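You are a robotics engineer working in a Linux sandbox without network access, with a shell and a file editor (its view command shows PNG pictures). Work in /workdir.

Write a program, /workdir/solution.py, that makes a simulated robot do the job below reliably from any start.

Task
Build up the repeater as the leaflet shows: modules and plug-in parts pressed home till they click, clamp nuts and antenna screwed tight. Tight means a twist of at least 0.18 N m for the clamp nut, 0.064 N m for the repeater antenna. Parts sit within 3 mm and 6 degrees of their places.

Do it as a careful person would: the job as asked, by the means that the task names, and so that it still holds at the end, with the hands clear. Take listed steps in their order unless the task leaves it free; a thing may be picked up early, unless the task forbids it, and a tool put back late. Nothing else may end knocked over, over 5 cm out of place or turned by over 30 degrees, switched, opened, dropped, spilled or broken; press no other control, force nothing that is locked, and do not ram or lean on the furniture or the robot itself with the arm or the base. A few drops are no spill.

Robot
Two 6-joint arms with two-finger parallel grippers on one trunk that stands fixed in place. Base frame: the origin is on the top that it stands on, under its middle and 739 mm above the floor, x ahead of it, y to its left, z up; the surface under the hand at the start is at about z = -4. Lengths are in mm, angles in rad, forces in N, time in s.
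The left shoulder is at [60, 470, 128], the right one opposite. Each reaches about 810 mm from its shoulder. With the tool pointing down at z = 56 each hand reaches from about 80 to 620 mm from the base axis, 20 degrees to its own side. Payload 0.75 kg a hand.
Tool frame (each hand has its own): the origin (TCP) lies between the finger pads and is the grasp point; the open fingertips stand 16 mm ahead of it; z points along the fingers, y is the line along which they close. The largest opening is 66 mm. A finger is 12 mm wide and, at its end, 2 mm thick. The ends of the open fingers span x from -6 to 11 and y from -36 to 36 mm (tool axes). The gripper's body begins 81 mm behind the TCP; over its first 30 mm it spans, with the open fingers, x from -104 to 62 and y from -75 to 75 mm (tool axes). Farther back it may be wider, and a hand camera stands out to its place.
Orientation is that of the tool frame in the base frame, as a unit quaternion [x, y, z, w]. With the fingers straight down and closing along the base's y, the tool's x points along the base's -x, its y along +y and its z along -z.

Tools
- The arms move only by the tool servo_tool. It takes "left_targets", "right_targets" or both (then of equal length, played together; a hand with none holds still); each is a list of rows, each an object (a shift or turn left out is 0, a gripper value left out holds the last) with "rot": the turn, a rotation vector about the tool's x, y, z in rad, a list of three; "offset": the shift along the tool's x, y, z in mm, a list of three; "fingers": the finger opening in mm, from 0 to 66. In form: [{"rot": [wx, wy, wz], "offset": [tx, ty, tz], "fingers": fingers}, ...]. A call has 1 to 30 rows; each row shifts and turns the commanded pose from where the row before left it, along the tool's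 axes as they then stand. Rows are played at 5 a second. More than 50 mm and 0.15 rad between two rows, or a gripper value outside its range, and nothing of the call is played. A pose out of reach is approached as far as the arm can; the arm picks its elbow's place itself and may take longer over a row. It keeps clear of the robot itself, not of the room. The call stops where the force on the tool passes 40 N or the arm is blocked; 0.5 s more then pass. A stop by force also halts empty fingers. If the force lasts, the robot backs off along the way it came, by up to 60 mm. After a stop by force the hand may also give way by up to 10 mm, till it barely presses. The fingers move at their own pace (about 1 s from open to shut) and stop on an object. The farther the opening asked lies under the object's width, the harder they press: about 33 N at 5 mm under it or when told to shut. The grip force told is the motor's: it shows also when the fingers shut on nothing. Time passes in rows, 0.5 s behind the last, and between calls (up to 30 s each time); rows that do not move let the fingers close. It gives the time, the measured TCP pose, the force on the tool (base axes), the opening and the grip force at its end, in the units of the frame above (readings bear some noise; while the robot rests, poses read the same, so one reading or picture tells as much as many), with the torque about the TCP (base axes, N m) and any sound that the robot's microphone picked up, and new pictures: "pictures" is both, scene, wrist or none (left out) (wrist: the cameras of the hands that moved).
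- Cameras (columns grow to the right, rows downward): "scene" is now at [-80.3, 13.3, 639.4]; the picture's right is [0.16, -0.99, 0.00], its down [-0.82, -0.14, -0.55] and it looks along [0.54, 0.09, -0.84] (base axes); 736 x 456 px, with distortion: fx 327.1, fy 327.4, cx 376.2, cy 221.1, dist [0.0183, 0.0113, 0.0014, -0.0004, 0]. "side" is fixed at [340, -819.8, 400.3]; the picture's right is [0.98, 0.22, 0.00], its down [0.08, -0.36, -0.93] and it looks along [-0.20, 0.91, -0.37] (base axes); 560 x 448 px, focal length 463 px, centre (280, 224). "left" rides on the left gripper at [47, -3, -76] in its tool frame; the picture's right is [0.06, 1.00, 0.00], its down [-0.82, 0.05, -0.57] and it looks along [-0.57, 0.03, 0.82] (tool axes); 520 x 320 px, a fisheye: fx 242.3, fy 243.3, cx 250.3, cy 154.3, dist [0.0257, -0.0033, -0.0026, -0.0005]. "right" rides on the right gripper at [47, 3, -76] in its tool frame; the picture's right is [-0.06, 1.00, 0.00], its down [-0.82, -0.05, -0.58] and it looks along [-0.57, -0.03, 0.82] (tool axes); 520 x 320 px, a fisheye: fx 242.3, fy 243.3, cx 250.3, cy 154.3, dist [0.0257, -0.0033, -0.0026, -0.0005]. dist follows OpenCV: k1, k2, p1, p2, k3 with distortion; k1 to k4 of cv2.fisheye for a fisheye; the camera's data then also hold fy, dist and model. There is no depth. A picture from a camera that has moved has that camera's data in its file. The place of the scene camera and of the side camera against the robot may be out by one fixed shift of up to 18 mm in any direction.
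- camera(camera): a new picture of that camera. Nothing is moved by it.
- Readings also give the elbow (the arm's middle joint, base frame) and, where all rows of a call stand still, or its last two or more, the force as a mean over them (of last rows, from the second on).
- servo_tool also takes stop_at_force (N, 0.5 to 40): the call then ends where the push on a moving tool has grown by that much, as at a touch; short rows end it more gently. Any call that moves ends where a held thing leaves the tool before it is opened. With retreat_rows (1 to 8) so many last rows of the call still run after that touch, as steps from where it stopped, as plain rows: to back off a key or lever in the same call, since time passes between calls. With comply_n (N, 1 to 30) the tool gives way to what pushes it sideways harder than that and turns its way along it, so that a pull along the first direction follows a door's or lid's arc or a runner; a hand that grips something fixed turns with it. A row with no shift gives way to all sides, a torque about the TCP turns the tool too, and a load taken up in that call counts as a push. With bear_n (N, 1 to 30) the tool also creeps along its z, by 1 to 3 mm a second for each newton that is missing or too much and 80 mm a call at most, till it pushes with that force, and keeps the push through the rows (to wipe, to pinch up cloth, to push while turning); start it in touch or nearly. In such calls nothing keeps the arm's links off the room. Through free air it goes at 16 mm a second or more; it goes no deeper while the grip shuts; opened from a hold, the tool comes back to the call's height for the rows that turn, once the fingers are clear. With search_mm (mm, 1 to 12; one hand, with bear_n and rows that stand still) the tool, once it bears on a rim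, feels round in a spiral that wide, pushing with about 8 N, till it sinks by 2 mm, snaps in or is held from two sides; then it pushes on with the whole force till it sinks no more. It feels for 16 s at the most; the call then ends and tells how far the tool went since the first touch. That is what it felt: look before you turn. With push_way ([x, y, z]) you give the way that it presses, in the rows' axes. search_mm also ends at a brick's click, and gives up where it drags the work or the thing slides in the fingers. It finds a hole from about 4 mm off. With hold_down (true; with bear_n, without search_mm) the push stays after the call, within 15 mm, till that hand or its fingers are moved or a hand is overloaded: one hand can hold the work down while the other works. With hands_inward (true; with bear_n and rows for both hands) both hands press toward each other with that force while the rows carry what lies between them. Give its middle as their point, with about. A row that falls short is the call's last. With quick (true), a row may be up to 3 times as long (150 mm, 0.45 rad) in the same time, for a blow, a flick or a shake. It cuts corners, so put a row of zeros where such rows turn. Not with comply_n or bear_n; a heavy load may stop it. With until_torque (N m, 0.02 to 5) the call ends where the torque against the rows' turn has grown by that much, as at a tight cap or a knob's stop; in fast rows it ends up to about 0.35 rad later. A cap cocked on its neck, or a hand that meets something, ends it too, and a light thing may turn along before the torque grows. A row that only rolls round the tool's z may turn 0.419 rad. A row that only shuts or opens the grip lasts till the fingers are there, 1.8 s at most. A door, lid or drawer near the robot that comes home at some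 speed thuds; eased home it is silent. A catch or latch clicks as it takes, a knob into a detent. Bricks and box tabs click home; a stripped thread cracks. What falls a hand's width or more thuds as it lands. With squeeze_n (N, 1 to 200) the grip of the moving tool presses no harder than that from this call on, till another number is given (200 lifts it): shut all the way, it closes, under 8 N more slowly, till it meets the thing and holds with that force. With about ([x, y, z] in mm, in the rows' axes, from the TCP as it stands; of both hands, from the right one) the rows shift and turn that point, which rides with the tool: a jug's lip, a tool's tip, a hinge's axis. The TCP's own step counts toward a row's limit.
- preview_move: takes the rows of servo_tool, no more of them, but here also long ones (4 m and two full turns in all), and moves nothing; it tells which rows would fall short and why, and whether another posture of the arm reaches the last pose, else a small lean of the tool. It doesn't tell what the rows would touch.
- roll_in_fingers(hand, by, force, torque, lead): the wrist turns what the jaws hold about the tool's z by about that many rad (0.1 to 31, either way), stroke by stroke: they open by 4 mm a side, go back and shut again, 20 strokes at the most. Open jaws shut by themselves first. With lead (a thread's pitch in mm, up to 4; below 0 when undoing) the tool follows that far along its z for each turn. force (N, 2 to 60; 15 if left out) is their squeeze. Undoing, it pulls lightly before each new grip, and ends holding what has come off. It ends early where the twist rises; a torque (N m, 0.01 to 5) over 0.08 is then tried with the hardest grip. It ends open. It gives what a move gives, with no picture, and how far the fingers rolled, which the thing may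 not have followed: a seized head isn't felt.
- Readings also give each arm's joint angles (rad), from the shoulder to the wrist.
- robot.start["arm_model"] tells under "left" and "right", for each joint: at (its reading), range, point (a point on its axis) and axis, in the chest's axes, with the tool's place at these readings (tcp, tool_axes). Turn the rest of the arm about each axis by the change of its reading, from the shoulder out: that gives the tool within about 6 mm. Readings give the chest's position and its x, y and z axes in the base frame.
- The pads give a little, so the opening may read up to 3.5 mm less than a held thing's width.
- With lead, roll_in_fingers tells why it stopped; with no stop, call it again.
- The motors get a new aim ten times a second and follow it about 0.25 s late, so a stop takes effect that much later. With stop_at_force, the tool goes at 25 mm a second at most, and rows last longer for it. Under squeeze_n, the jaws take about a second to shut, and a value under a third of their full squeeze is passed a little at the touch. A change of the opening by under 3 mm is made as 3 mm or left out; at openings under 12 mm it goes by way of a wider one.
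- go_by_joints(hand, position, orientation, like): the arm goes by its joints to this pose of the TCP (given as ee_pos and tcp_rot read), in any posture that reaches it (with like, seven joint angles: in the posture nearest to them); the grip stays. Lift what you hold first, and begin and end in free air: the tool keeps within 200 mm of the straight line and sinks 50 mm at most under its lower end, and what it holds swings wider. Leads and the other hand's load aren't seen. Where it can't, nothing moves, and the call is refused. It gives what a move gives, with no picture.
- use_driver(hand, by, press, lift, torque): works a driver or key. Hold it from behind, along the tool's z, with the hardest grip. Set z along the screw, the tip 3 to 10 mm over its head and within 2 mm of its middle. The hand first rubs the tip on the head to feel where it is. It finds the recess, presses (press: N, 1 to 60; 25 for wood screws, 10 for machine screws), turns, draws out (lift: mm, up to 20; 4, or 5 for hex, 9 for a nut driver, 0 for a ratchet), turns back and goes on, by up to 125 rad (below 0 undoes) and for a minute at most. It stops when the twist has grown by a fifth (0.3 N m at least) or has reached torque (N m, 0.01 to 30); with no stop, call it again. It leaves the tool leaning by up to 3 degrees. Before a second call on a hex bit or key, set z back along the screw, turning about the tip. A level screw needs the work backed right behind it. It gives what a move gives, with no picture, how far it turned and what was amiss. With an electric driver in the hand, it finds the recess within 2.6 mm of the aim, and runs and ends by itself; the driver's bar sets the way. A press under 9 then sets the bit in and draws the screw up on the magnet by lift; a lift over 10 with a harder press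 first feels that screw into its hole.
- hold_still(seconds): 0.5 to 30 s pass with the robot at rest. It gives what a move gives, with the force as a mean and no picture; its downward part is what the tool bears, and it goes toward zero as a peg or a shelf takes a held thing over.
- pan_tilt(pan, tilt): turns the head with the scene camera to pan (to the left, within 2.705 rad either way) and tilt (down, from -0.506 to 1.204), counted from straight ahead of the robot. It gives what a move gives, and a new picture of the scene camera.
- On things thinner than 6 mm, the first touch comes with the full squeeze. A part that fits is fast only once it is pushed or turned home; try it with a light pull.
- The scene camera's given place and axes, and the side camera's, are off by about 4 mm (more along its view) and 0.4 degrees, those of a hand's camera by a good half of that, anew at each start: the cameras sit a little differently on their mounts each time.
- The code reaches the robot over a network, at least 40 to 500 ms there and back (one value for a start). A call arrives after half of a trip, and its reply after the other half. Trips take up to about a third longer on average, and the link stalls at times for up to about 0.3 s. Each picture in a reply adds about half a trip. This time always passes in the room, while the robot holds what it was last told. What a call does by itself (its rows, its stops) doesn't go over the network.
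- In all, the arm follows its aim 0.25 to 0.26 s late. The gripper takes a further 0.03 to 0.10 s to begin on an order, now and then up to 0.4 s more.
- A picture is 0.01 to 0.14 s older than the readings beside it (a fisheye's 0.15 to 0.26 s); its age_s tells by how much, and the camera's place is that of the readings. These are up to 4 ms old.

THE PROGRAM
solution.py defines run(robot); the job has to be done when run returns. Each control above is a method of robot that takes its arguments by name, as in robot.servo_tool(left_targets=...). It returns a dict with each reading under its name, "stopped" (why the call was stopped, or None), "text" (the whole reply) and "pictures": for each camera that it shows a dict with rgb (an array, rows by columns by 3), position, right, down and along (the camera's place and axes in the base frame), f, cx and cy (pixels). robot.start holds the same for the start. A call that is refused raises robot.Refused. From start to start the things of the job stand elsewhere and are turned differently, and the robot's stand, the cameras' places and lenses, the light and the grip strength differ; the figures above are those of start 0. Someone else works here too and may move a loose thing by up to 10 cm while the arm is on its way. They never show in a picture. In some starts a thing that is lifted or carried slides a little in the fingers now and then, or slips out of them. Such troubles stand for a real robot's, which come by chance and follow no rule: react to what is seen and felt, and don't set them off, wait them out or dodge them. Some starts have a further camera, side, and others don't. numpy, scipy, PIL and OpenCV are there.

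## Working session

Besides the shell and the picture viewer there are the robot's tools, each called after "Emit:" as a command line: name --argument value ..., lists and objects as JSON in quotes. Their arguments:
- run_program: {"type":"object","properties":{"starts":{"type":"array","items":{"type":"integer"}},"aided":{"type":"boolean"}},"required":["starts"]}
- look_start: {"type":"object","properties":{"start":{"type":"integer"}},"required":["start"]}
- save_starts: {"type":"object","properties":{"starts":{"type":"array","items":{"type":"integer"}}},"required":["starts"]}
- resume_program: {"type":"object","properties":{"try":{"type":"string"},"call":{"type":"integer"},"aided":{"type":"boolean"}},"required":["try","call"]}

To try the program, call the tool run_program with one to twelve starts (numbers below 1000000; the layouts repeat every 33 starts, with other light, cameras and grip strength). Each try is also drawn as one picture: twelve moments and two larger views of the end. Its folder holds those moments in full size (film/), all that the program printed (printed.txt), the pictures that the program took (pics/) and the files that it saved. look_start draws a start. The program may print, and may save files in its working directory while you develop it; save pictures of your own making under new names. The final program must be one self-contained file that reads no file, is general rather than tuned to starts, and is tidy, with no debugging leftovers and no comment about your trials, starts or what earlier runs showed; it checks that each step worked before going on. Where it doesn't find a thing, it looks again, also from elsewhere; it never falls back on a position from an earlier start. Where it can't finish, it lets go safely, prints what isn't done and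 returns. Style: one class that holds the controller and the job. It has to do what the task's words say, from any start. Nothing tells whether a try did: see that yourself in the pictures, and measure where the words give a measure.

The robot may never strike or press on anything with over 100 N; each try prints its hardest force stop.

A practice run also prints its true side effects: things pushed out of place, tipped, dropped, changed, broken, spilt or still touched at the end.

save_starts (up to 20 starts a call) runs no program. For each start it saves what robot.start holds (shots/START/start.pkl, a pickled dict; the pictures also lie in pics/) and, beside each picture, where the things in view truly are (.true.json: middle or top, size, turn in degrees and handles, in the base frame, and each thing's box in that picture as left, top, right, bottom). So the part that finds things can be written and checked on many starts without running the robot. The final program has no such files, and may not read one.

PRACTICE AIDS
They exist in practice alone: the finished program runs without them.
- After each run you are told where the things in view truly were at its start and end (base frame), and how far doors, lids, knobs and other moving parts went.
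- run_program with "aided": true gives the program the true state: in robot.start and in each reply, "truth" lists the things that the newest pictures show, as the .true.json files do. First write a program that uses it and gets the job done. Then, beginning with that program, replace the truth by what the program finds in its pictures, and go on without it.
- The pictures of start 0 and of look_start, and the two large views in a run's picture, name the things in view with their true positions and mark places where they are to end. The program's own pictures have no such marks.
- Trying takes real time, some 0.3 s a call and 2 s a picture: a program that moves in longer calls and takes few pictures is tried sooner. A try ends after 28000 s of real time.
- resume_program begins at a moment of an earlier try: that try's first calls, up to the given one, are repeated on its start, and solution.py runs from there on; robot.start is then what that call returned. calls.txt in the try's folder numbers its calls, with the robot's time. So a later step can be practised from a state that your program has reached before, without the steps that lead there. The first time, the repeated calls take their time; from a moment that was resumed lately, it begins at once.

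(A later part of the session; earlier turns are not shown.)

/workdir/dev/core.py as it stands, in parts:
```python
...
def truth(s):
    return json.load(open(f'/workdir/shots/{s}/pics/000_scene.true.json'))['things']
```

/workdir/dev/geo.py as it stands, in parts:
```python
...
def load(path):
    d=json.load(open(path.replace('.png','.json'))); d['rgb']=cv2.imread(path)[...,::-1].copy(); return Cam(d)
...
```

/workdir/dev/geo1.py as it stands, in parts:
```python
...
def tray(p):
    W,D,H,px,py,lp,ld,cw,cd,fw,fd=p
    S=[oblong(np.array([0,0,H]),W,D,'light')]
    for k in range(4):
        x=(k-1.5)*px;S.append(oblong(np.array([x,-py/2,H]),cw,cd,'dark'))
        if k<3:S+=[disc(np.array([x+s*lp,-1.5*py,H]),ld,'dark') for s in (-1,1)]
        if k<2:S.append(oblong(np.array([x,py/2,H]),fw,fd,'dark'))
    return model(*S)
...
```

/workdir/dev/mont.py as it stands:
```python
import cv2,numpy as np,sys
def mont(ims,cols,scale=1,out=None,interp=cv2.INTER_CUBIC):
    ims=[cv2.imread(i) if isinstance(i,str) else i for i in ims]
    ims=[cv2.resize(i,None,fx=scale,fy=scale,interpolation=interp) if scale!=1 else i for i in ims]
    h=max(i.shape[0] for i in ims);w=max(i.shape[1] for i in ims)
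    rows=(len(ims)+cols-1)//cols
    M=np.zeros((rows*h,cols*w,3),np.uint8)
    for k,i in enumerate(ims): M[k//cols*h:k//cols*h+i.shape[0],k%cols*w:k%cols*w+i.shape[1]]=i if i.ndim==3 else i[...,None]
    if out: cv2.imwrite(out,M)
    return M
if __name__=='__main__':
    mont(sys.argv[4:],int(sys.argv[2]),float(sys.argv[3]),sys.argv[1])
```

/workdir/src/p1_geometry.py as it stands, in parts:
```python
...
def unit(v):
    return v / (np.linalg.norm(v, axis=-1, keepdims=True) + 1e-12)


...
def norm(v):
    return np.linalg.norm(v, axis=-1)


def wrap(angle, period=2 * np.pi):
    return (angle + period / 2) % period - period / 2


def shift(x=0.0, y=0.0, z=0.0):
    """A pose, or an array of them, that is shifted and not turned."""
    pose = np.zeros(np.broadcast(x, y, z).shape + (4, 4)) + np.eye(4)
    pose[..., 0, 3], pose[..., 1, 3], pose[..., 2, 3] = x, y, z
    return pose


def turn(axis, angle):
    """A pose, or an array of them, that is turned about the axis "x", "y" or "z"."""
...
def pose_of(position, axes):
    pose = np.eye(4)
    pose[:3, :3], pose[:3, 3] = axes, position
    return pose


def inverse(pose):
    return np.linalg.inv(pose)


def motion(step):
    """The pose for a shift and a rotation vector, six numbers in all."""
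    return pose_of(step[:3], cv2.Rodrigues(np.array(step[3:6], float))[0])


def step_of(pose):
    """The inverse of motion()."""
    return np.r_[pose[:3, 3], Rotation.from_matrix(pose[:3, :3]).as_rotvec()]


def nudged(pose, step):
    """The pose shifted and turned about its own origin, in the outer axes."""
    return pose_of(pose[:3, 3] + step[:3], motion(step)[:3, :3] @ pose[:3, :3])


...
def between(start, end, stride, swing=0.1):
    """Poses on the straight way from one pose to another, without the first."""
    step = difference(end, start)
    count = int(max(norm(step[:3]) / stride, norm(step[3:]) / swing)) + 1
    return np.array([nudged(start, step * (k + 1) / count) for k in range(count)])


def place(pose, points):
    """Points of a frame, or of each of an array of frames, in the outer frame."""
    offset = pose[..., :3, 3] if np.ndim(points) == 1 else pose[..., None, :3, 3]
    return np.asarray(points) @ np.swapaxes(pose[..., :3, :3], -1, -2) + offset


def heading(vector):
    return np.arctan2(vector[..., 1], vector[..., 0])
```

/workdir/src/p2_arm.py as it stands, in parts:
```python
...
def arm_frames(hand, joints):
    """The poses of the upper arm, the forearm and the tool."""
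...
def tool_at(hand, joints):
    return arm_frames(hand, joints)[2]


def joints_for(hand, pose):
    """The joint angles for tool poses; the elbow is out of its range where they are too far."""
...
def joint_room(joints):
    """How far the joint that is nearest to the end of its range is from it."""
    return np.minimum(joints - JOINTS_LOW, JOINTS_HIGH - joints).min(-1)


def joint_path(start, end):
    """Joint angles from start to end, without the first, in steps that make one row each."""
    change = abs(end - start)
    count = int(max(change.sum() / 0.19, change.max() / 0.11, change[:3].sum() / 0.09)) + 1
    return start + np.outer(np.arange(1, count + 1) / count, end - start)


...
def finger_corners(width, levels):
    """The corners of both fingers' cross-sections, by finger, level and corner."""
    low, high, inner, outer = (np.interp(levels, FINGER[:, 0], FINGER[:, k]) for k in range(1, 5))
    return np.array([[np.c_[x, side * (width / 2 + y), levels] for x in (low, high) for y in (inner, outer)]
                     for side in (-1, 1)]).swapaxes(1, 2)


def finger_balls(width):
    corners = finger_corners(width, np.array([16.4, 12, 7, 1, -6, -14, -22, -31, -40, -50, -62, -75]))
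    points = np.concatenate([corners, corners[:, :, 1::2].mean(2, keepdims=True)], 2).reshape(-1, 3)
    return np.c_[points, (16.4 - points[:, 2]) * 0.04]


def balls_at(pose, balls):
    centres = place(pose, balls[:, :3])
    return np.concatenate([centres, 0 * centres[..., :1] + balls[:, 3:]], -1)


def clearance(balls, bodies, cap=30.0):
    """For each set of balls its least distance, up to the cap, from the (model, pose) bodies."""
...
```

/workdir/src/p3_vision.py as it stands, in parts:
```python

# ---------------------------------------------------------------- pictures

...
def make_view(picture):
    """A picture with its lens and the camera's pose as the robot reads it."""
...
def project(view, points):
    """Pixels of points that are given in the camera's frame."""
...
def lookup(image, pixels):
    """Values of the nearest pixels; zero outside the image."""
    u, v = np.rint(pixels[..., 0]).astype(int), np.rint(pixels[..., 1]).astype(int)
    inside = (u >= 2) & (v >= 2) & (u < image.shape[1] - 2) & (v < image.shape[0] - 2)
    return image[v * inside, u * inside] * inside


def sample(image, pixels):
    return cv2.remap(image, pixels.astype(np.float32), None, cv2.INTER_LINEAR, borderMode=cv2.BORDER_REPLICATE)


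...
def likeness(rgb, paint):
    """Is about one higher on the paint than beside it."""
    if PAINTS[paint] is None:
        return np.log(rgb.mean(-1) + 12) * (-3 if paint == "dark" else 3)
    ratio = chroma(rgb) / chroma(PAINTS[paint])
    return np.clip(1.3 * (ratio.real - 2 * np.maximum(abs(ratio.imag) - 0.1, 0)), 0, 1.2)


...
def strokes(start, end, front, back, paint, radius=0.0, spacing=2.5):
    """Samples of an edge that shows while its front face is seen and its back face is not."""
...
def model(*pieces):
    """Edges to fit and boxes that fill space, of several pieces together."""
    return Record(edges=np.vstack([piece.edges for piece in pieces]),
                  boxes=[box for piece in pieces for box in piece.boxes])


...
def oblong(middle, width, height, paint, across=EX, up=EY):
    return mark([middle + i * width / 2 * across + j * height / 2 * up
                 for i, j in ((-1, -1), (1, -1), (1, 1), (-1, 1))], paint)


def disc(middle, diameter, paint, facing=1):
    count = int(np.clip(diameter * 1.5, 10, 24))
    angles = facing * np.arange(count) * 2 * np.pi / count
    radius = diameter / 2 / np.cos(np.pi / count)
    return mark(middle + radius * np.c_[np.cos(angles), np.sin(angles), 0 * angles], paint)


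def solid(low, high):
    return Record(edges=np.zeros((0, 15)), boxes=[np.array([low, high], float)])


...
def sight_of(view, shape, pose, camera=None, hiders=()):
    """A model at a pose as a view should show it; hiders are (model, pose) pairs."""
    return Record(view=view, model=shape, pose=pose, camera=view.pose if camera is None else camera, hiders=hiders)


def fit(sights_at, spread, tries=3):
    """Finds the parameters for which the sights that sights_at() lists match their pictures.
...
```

View /workdir/v/a.png

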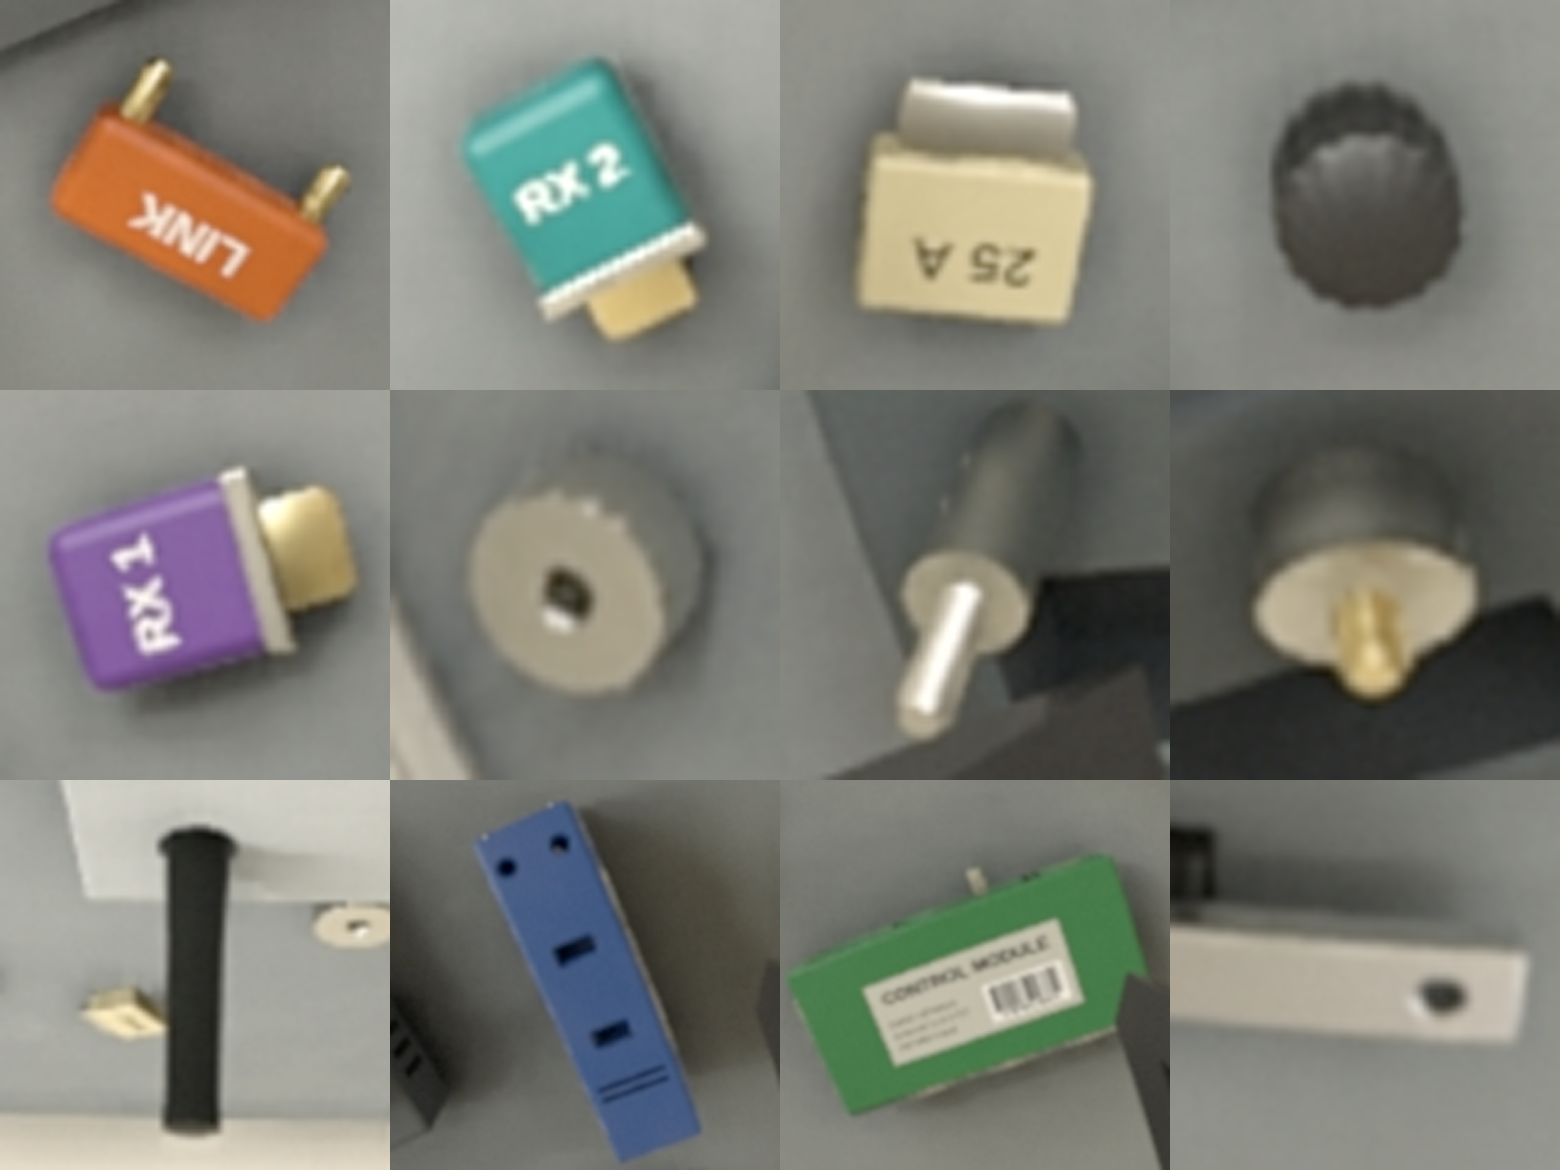

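```bash
cd /workdir && cat >> src/p3_vision.py <<'EOF'


def plan_of(view, frame, xs, ys):
    """The picture redrawn from above on the frame's xy plane, and where the view has that plane clear."""
    x, y = np.meshgrid(xs, ys)
    points = place(inverse(view.pose) @ frame, np.c_[x.ravel(), y.ravel(), 0 * x.ravel()]).reshape(*x.shape, 3)
    pixels = project(view, points)
    return sample(view.rgb, pixels), lookup(view.clear, pixels) & (points[..., 2] > 0)


def cover(view, hulls, margin):
    """Marks the convex hulls of sets of points, in the camera's frame, as not clear."""
    covered = np.zeros(view.clear.shape, np.uint8)
    for points in hulls:
        cv2.fillConvexPoly(covered, cv2.convexHull(np.rint(project(view, points)).astype(np.int32)), 1)
    view.clear &= cv2.dilate(covered, cv2.getStructuringElement(cv2.MORPH_ELLIPSE, (2 * margin + 1,) * 2)) == 0
    view.slopes.clear()
EOF
cat > src/p4_things.py <<'EOF'

# ---------------------------------------------------------------- the bench and the kit
# The bench's frame and the chassis's lie on the table under the chassis: x to the right, y to the rear.

def at(x, y, z):
    return np.array([x, y, z], float)


BAY_PITCH, BAY_FLOOR, CHASSIS_TOP = 51.59, 15.0, 41.0
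POST_X, POST_Y, POST_TOP, STUD_TOP = 115.26, 46.74, 73.67, 91.5
SOCKET = at(116.84, -48.94, 52.3)
TRAY_AT = at(298.6, 10.6, 20.0)
BAYS = dict(zip(("red", "blue", "green", "yellow"), (np.arange(4) - 1.5) * BAY_PITCH))


def chassis_model():
    pieces = [solid((-135, -74.5, 0), (135, -60.8, CHASSIS_TOP)), solid((-135, 60.8, 0), (135, 74.5, CHASSIS_TOP)),
              disc(SOCKET, 18.25, "light"), solid(SOCKET - (8, 8, 12), SOCKET + (8, 8, 0))]
    ribs = np.r_[-135, np.add.outer(list(BAYS.values()), (-16.9, 16.9)).ravel(), 135]
    pieces += [solid((a, -74.5, 0), (b, 74.5, CHASSIS_TOP)) for a, b in ribs.reshape(-1, 2)]
    for paint, x in BAYS.items():
        pieces += [oblong(at(x, 0, CHASSIS_TOP), 33.8, 121.5, "dark"), oblong(at(x, 0.86, 15.05), 8.56, 60.2, "light"),
                   oblong(at(x, -74.5, 35.5), 32.5, 12, paint, up=EZ)]
    for x in (-POST_X, POST_X):
        pieces += [disc(at(x, POST_Y, POST_TOP), 13.9, "light"),
                   solid((x - 6, POST_Y - 6, 0), (x + 6, POST_Y + 6, POST_TOP)),
                   solid((x - 2.5, POST_Y - 2.5, 0), (x + 2.5, POST_Y + 2.5, STUD_TOP))]
    return model(*pieces)


def tray_model():
    pieces = [oblong(TRAY_AT, 239.5, 209, "light"), solid(TRAY_AT - (120, 104.5, 20), TRAY_AT + (120, 104.5, 0))]
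    pieces += [disc(TRAY_AT + (x + dx, -79.5, 0), 6.6, "dark") for x in (-90, -30, 30) for dx in (-17, 17)]
    pieces += [oblong(TRAY_AT + (x, -26.5, 0), 14.2, 7.1, "dark") for x in (-90, -30, 30, 90)]
    return model(*pieces, *(oblong(TRAY_AT + (x, 26.5, 0), 22.2, 5, "dark") for x in (-90, -30)))


def fingers_model(width):
    """The edges of the fingers that their own camera sees against what lies behind."""
    edges = []
    for ends in ([(14.84, 15, -14), (8.58, 2.53, 16.37)], [(8.58, 0, 16.37), (-1.09, 0, 16.38)],
                 [(-1.09, 0, 16.38), (-17.57, 4.48, -30)]):
        ends = np.array(ends) + width / 2 * EY
        edges += [strokes(*pair, 0 * EX, 0 * EX, "dark", spacing=1.5) for pair in (ends, ends[::-1] * (1, -1, 1))]
    return Record(edges=np.vstack(edges), boxes=[])


CHASSIS, TRAY = chassis_model(), tray_model()
TABLE = solid((-1500, -1500, -100), (1500, 1500, 0))
ROOM = model(solid((-800, -900, 0), (-600, 500, 900)), solid((-800, 362, 0), (1500, 600, 900)))
OTHER_KIT = model(solid((485, -48, 0), (730, 92, 22)), solid((485, -85, 15), (730, 115, 50)),
                  solid((640, -90, 0), (730, 110, 90)), solid((715, -150, 0), (1400, 400, 330)))
LEAFLET = solid((-215, 0, -120), (215, 300, 0))
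LEAFLET_AT = shift(0, 152, 0) @ turn("x", 56 * DEG)
STAND = model(solid((-50, -50, 0), (50, 50, 60)), solid((-25, -58, 0), (25, 58, 45)), solid((-58, -25, 0), (58, 25, 45)),
              solid((-200, -30, 0), (28, 30, 200)), solid((-250, -60, 200), (0, 60, 720)),
              *(solid((-190, y - 70, 0), (130, y + 70, 80)) for y in (-470, 470)),
              *(solid((15, y - 55, 0), (105, y + 55, 170)) for y in (-470, 470)),
              *(solid((-200, y - 104, -20), (160, y + 104, 3)) for y in (-470, 470)))
EOF
cat > src/p6_class.py <<'EOF'

# ---------------------------------------------------------------- the job

# What the pictures calibrate: the joints' zeros, the cameras' mounts, the bench's and the chassis's place.
ZEROS = {"left": slice(0, 6), "right": slice(6, 12)}
MOUNTS = {"left": slice(12, 18), "right": slice(18, 24)}
BENCH_PLACE, CHASSIS_PLACE = slice(24, 28), slice(28, 31)
FIRST_DOUBT = np.r_[[0.012, 0.012, 0.012, 0.035, 0.035, 0.035] * 2, [2, 2, 2, 0.004, 0.004, 0.004] * 2,
                    12, 12, 6, 0.04, 7, 7, 0.03]
DRIFT = np.r_[[0.0003] * 12, [0.03, 0.03, 0.03, 0.0001, 0.0001, 0.0001] * 2, 0.02, 0.02, 0.02, 0, 0.15, 0.15, 0.001]
SAG = np.array([0, 0.013, 0.008, 0, 0, 0])
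FRICTION = np.array([0.002, 0.0105, 0.005, 0.003, 0.003, 0.0025])
OPEN = 66.0


class RepeaterJob:
    """Drives the robot and builds the repeater."""

    def __init__(self, robot):
        self.robot, self.reading = robot, robot.start
        self.state, self.doubt = np.zeros(len(FIRST_DOUBT)), np.diag(FIRST_DOUBT ** 2)
        self.aims = dict.fromkeys(HANDS)
        self.trims = {hand: np.zeros(6) for hand in HANDS}
        self.senses = {hand: np.zeros(6) for hand in HANDS}
        self.goals = {}
        self.mounts = {}
        self.parts = []
        self.held = None

    # ------------------------------------------------------------ where things are

    def read_pose(self, hand):
        return pose_of(self.reading[f"{hand}_ee_pos"], Rotation.from_quat(self.reading[f"{hand}_tcp_rot"]).as_matrix())

    def joints(self, hand):
        return joints_for(hand, self.read_pose(hand)) + self.state[ZEROS[hand]]

    def tool(self, hand):
        return tool_at(hand, self.joints(hand))

    def opening(self, hand):
        return self.reading[f"{hand}_grip_width"]

    def bench(self, state=None):
        x, y, z, yaw = (self.state if state is None else state)[BENCH_PLACE]
        return shift(x, y, z) @ turn("z", yaw)

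    def chassis(self, state=None):
        x, y, yaw = (self.state if state is None else state)[CHASSIS_PLACE]
        return self.bench(state) @ shift(x, y) @ turn("z", yaw)

    def bodies(self, without=None):
        """Everything that stands in the way, as (model, pose) pairs."""
        bench = self.bench()
        fixed = [(shape, bench) for shape in (TABLE, TRAY, ROOM, OTHER_KIT)]
        fixed += [(CHASSIS, self.chassis()), (LEAFLET, bench @ LEAFLET_AT), (STAND, np.eye(4))]
        return fixed + [(part.model, part.pose) for part in self.parts
                        if part.pose is not None and part is not without and part is not self.held]

    def room_at(self, hand, joints, width, bodies):
        """How much room the arm has at each of these joint angles; less than none beyond their range."""
        _, fore, tool = arm_frames(hand, joints)
        balls = [balls_at(tool, np.r_[HAND_BALLS, finger_balls(width)]), balls_at(fore, FOREARM_BALLS)]
        reachable = (joint_room(joints) > -0.02) & (abs(joints_for(hand, tool) - joints).max(-1) < 0.01)
        return np.where(reachable, clearance(np.concatenate(balls, -2), bodies), -99)

    # ------------------------------------------------------------ moving

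    def play(self, hand, path, fingers=None, **options):
        """Moves along true joint angles, one row each, aiming past the joints' sag and friction."""
        if self.aims[hand] is None:
            self.take_aim(hand)
        rows = []
        for goal in path:
            change = goal - self.goals[hand]
            self.senses[hand] = np.clip(self.senses[hand] + change / 0.0007, -1, 1)
            self.goals[hand] = goal
            aim = self.aim_for(hand, goal)
            for pose in between(self.aims[hand], aim, 49, 0.148):
                step = step_of(inverse(self.aims[hand]) @ pose)
                rows.append({"offset": step[:3].tolist(), "rot": step[3:].tolist()})
                self.aims[hand] = pose
        if fingers is not None:
            rows[0]["fingers"] = float(fingers)
        chunks = np.array_split(rows, (len(rows) + 29) // 30)
        for chunk in chunks:
            extra = options if chunk is chunks[-1] else {**options, "pictures": "none"}
            self.reading = self.robot.servo_tool(**{f"{hand}_targets": list(chunk)}, **extra)
            if self.reading["stopped"]:
                self.aims[hand], self.goals[hand] = self.read_pose(hand), self.joints(hand)
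                break
        return self.reading["stopped"]

    def aim_for(self, hand, goal):
        return tool_at(hand, goal - self.state[ZEROS[hand]] - SAG + FRICTION * self.senses[hand] + self.trims[hand])

    def take_aim(self, hand):
        """Sets the commanded pose, from which rows count, to a known one."""
        self.goals[hand], self.senses[hand] = self.joints(hand), np.zeros(6)
        aim = self.aims[hand] = self.aim_for(hand, self.goals[hand])
        self.reading = self.robot.go_by_joints(
            hand=hand, position=aim[:3, 3].tolist(), orientation=Rotation.from_matrix(aim[:3, :3]).as_quat().tolist(),
            like=list(self.reading[f"{hand}_joint angles"]))

    def route(self, hand, goal):
        """A free path of joint angles to the goal."""
        start, bodies, width = self.joints(hand), self.bodies(), self.opening(hand)
        needed = min(15, *(self.room_at(hand, np.array([start, goal]), width, bodies) - 1))
        up = np.array([0, -1, 0.3, 0, 0, 0])
        middle = (start + goal) / 2
        ways = [[]] + [[start + up * lift, goal + up * lift] for lift in (0.1, 0.2, 0.35, 0.5)]
        ways += [[start + up * lift, middle + up * lift + (0, -pull, pull, 0, 0, 0), goal + up * lift]
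                 for lift in (0.1, 0.25, 0.45) for pull in (0.2, -0.2, 0.4)]
        for way in ways:
            stops = [start, *way, goal]
            path = np.vstack([joint_path(a, b) for a, b in zip(stops, stops[1:])])
            dense = np.r_[path, (path + np.r_[[start], path[:-1]]) / 2]
            if self.room_at(hand, dense, width, bodies).min() >= needed:
                return path
        raise RuntimeError("no free way for the arm")

    def travel(self, hand, goal, **options):
        if self.play(hand, [*self.route(hand, goal), goal, goal], **options):
            raise RuntimeError(self.reading["stopped"])

    def settle(self, hand, goal, tolerance=0.5, tries=4):
        """Trims the aim until the fingertips are where the goal puts them."""
        for _ in range(tries):
            miss = goal - self.joints(hand)
            if norm(place(self.tool(hand), FINGER_TIP) - place(tool_at(hand, goal), FINGER_TIP)) < tolerance:
                break
            self.trims[hand] = np.clip(self.trims[hand] + 0.6 * miss, -0.03, 0.03)
            self.senses[hand] = np.clip(miss / 0.001, -1, 1)
            self.play(hand, [goal])

    # ------------------------------------------------------------ seeing

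    def camera_of(self, view, state, jitter=np.zeros(6)):
        """The true pose of a view's camera by a calibration."""
        if view.hand is None:
            return nudged(view.given, jitter)
        tool = tool_at(view.hand, view.joints + state[ZEROS[view.hand]] + jitter)
        return tool @ nudged(self.mounts[view.hand], state[MOUNTS[view.hand]])

    def last_view(self, camera):
        """The view of the last reply, with the robot's own parts marked as not clear."""
        view = make_view(self.reading["pictures"][camera])
        view.hand, view.given = camera if camera in HANDS else None, view.pose
        if view.hand:
            view.joints = joints_for(camera, self.read_pose(camera))
            view.pose = self.camera_of(view, self.state)
            corners = place(inverse(view.pose) @ self.tool(camera), finger_corners(self.opening(camera), FINGER[:, 0]))
            cover(view, np.concatenate([corners[:, 1:], corners[:, :-1]], 2).reshape(-1, 8, 3), 3)
            view.clear &= np.hypot(*(np.indices(view.clear.shape).T - view.centre[::-1]).T) < 1.09 * view.focal[0]
        return view

    def register(self, view, tries=3):
        """Finds the view's true pose by the chassis and the tray, and learns from it."""
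        size = len(self.state)
        self.doubt = self.doubt + np.diag(DRIFT ** 2)
        root = np.diag(np.r_[np.zeros(size), [0.0008] * 6 if view.hand else [7, 7, 7, 0.007, 0.007, 0.007]])
        root[:size, :size] = np.linalg.cholesky(self.doubt)
        hiders = [body for body in self.bodies() if body[0] not in (TABLE, TRAY, CHASSIS)] if 0 else []

        def sights_at(x):
            state = self.state + x[:size]
            camera, chassis = self.camera_of(view, state, x[size:]), self.chassis(state)
            return [sight_of(view, CHASSIS, chassis, camera, hiders),
                    sight_of(view, TRAY, self.bench(state), camera, hiders + [(CHASSIS, chassis)])]

        result = fit(sights_at, root, tries)
        good = result.share > 0.55 and result.found.sum() > 40
        if good:
            self.state, self.doubt = self.state + result.x[:size], result.cov[:size, :size]
            view.pose = self.camera_of(view, self.state, result.x[size:])
        return good

    def find_mounts(self):
        """Finds where each hand's camera sits by the fingers in its first picture."""
        for hand in HANDS:
            view = make_view(self.reading["pictures"][hand])
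            mount = self.mounts[hand] = inverse(self.read_pose(hand)) @ view.pose
            fingers, own = fingers_model(self.opening(hand)), MOUNTS[hand]
            result = fit(lambda x: [sight_of(view, fingers, np.eye(4), nudged(mount, x))], FIRST_DOUBT[own])
            if result.share > 0.6:
                self.state[own], self.doubt[own, own] = result.x, result.cov

    def find_bench(self, view):
        """Finds the dark chassis beside the light tray."""
        x, y = np.meshgrid(np.arange(-160, 441, 4), np.arange(-120, 121, 4))
        pattern = np.float32((abs(x - TRAY_AT[0]) < 120) & (abs(y - TRAY_AT[1]) < 105)) - ((abs(x) < 135) & (abs(y) < 75))
        xs, ys, best = np.arange(-700, 900, 4), np.arange(0, 760, 4), 0
        for yaw in np.arange(-120, -59, 3) * DEG:
            frame = shift(z=20) @ turn("z", yaw)
            plan = likeness(plan_of(view, frame, xs, ys)[0], "light")
            _, score, _, (i, j) = cv2.minMaxLoc(cv2.matchTemplate(plan, pattern, cv2.TM_CCOEFF_NORMED))
            if score > best:
                best, self.state[BENCH_PLACE] = score, (*place(frame, at(xs[i] + 160, ys[j] + 120, -25)), yaw)
        return best > 0.4 and self.register(view, 6)

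    def park_both(self):
        for hand in HANDS:
            start = self.joints(hand)
            self.play(hand, np.r_[joint_path(start, start - (0, 0.2, 0, 0, 0, 0)),
                                  joint_path(start - (0, 0.2, 0, 0, 0, 0), PARKED)], fingers=OPEN)

    def look_at(self, hand, point, distance, side=EZ, bearing=None, without=None):
        """Takes a picture of a point, from as near to the given side as the arm can; None if it can't."""
        yaw, pitch, roll = (a.ravel() * DEG for a in np.meshgrid(range(0, 360, 20), range(-72, 49, 12), (-24, 0, 24)))
        gaze = at(-np.sin(20 * DEG), 0, np.cos(20 * DEG))
        poses = shift(*point) @ turn("z", yaw) @ turn("y", np.pi - pitch) @ turn("x", roll)
        sides = -poses[:, :3, :3] @ gaze
        joints = joints_for(hand, poses @ shift(*-(self.mounts[hand][:3, 3] + distance * gaze)))
        cost = 8 * norm(sides - unit(side)) + 0.3 * abs(joints - self.joints(hand)).sum(1) + abs(roll)
        if bearing is not None:
            cost += abs(wrap(yaw - bearing))
        bodies = self.bodies()
        order = [k for k in np.argsort(cost) if joint_room(joints[k]) > 0]
        for batch in np.array_split(order, len(order) // 60 + 1) if order else ():
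            line = np.linspace(15, distance, 20)
            rays = np.concatenate([point + sides[batch, None] * line[:, None], np.zeros((len(batch), 20, 1))], -1)
            good = (self.room_at(hand, joints[batch], OPEN, bodies) > 18) & (clearance(rays, self.bodies(without)) > 2)
            if good.any():
                self.travel(hand, joints[batch[good.argmax()]], fingers=OPEN, pictures="wrist")
                view = self.last_view(hand)
                self.register(view)
                return view
        return None
EOF
cat > dev/harness.py <<'EOF'
import sys;sys.path.insert(0,'/workdir/dev')
import core
from core import *
import traceback
class Rec:
    """logs every call and reply (pictures as png bytes)"""
    def __init__(s,robot):
        s.r=robot;s.start=robot.start;s.Refused=robot.Refused;s.f=open('log.pkl','wb');s.n=0;s.last=robot.start;s.put('start',{},robot.start)
    def put(s,name,kw,r):
        r=dict(r);r['pictures']={c:dict(p,rgb=cv2.imencode('.png',np.asarray(p['rgb'],np.uint8))[1]) for c,p in (r.get('pictures') or {}).items()}
        pickle.dump((name,kw,r),s.f);s.f.flush()
    def __getattr__(s,name):
        def f(**kw):
            try:r=getattr(s.r,name)(**kw)
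            except s.r.Refused as e:
                print('REFUSED',name,e);s.put(name,kw,{'refused':str(e)});raise
            s.n+=1;s.last=r;s.put(name,kw,r)
            ex=[l for l in r['text'].split('\n') if l.strip() and not l.startswith(('time_s','left_','right_','chest','head pan','left joints allow','right joints allow'))]
            if ex or r['stopped']:print(f"   #{s.n} t={r['time_s']} {name}:",str(r['stopped'])[:60],'|',' / '.join(ex)[:400])
            return r
        return f
def readlog(run):
    f=open(f'/workdir/runs/{run}/log.pkl','rb');L=[]
    while True:
        try:n,kw,r=pickle.load(f)
        except EOFError:return L
        for p in r.get('pictures',{}).values():p['rgb']=cv2.imdecode(p['rgb'],1)
        L.append((n,kw,r))
def slim(v):
    return dict(vars(v),rgb=v.rgb.astype(np.uint8),soft=None,slopes={})
def fat(d):
    v=Record(**d);v.rgb=v.rgb.astype(np.float32);v.soft=cv2.GaussianBlur(v.rgb,(0,0),.7);v.slopes={};return v
U=np.array([1,1,1,57.3,57.3,57.3])
EOF
cat > solution.py <<'EOF'
import sys;sys.path.insert(0,'/workdir/dev')
from harness import *
def run(robot):
    tr=robot.start['truth'];robot=Rec(robot);j=RepeaterJob(robot);V=[]
    j.find_mounts();j.park_both()
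    j.reading=robot.pan_tilt(pan=.1,tilt=1.1);v=j.last_view('scene');print(j.find_bench(v),j.state[24:]);V.append(('scene',slim(v)))
    B=j.bench()
    for t in tr:
        r=max(t['size'])/2 if t['name']!='clamp bar' else 0
        m=solid((-r,-r,-20),(r,r,t['foot_top_z'][1]-t['centre'][2])) if r else solid((-128,-10,-20),(128,10,5))
        j.parts.append(Record(name=t['name'],model=m,pose=shift(*t['centre'])@turn('z',t['yaw']*DEG),t=t))
    j.parts.append(Record(name='antenna',model=solid((-8,-8,-50),(8,8,50)),pose=B@shift(*(TRAY_AT+(90,79.5,40))),t=None))
    def look(tag,h,*a,**k):
        try:v=j.look_at(h,*a,**k)
        except RuntimeError as e:print(e);return
        if v is None:print('no view',tag)
        else:V.append((tag,slim(v)))
    for h,S in (('left',[(-60,0,-90),(-150,-120,-90),(-220,30,-60),(20,80,180),(60,-130,0)]),('right',[(330,-130,0),(400,10,90),(300,140,120),(150,30,180)])):
        for x,y,b in S: look('survey',h,place(j.bench(),at(x,y,10)),300,bearing=b*DEG)
        print(h,j.state[ZEROS[h]]*1e3,np.sqrt(np.diag(j.doubt))[ZEROS[h]]*1e3,j.state[24:])
        names={'left':['power module','receiver module','control module','transmitter module','clamp bar'],'right':['orange link plug','teal channel crystal','blade fuse','squelch knob','plan key','antenna']}[h]
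        for n in names:
            p=[p for p in j.parts if p.name==n]
            if not p:continue
            p=p[0];big='module' in n or n in('clamp bar',)
            for a in (35,125,215,305) if 'module' in n else (30,150,270):
                a=a*DEG+heading(p.pose[:3,0]);look(n,h,p.pose[:3,3],190 if big else 170 if n=='antenna' else 140,at(np.cos(a),np.sin(a),1.1),without=p)
        pickle.dump((j.state,j.doubt,j.mounts,V,tr),open('views.pkl','wb'))
        if h=='left':
            rng=np.random.default_rng(0)
            for k in range(8):
                T=j.bench()@shift(rng.uniform(-80,80),-20,150)@turn('z',-np.pi/2)@turn('y',np.pi+(45*DEG if k%2 else 0))
                if k%2:T=j.bench()@shift(rng.uniform(-80,80),-20,150)@turn('z',-np.pi/2)@turn('y',np.pi+45*DEG)
                q=joints_for(h,T)
                if joint_room(q)<0:print('skip',q);continue
                j.travel(h,q);E=[]
                for i in range(4):
                    E.append(norm(j.tool(h)[:3,3]-T[:3,3]));print('   ',(j.joints(h)-q)*1e3,j.senses[h],j.trims[h]*1e3);j.settle(h,q,.4,1)
                T2=shift(z=-6)@T;j.play(h,joints_for(h,between(T,T2,2)));print(np.array(E),'down',j.tool(h)[:3,3]-T2[:3,3],(j.joints(h)-j.goals[h])*1e3)
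        j.travel(h,PARKED)
    print(len(V),'views',robot.last['time_s'])
EOF
cat > dev/fake.py <<'EOF'
# dry run of solution.py against a kinematic stand-in, to catch plain errors
import sys,os;sys.path[:0]=['/workdir/dev','/workdir'];os.makedirs('/tmp/fake',exist_ok=True);os.chdir('/tmp/fake')
from harness import *
class Fake:
    class Refused(Exception):pass
    def __init__(s,n):
        s.start=pickle.load(open(f'/workdir/shots/{n}/start.pkl','rb'));s.start['truth']=truth(n);s.r=dict(s.start,text='')
        s.T={h:pose_of(s.r[h+'_ee_pos'],Rotation.from_quat(s.r[h+'_tcp_rot']).as_matrix()) for h in HANDS}
    def out(s,dt):
        for h in HANDS:
            T=tool_at(h,joints_for(h,s.T[h])+SAG);s.r[h+'_ee_pos']=T[:3,3].tolist();s.r[h+'_tcp_rot']=Rotation.from_matrix(T[:3,:3]).as_quat().tolist()
        s.r['time_s']+=dt;return dict(s.r)
    def servo_tool(s,**k):
        for h in HANDS:
            for r in k.get(h+'_targets',[]): s.T[h]=s.T[h]@motion(np.r_[r.get('offset',[0]*3),r.get('rot',[0]*3)]);s.r['time_s']+=.2
        return s.out(.7)
    def go_by_joints(s,hand,position,orientation,like):
        s.T[hand]=pose_of(position,Rotation.from_quat(orientation).as_matrix());return s.out(1)
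    def __getattr__(s,n):return lambda **k:s.out(1)
import solution
t=time.time();solution.run(Fake(int(sys.argv[1])));print('cpu',time.time()-t)
EOF
python dev/fake.py 9 2>&1 | grep -v '^    \[' | tail -30
```

```text
True [364.67  31.28  -6.65  -1.61   9.74   5.56  -0.01]
no view survey
left [0. 0. 0. 0. 0. 0.] [12.02 12.02 12.02 35.01 35.01 35.01] [364.67  31.28  -6.65  -1.61   9.74   5.56  -0.01]
no free way for the arm
[4.23 6.76 5.75 6.15] down [0.46 0.56 2.43] [ 2.84 -6.12  2.91 -4.25 -1.75  3.54]
[2.04 6.22 4.53 5.22] down [-1.33  0.04 -4.63] [-2.81  6.23  7.03  4.22 -4.22 -3.52]
[2.06 6.1  4.49 5.13] down [ 0.17  0.53 -7.69] [ 2.81 14.78  2.96 -4.22 -1.78  3.52]
[6.07 6.37 6.21 6.26] down [-0.99 -1.11 -8.79] [-2.81 14.99  2.86  4.22 -4.22 -3.52]
[6.03 5.98 5.98 5.98] down [0.44 0.55 2.36] [ 2.81 -6.    2.86 -4.22 -1.78  3.52]
[2.4  7.42 5.4  6.22] down [-1.27 -0.09 -4.99] [-2.81  6.23  7.03  4.22 -4.22 -3.52]
[14.25 13.57 13.4  19.38] down [ -5.3   11.23 -15.46] [  2.81  -4.69  51.    -4.12 -16.42   3.8 ]
[3.35 2.   1.14 1.21] down [-0.41 -1.   -8.77] [-2.81 21.43 -0.64  4.22  0.69 -3.52]
right [0. 0. 0. 0. 0. 0.] [12.1  12.1  12.1  35.03 35.03 35.03] [364.67  31.28  -6.65  -1.61   9.74   5.56  -0.01]
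no free way for the arm
no free way for the arm
43 views 380.8999999999892
cpu 7.500204086303711
```

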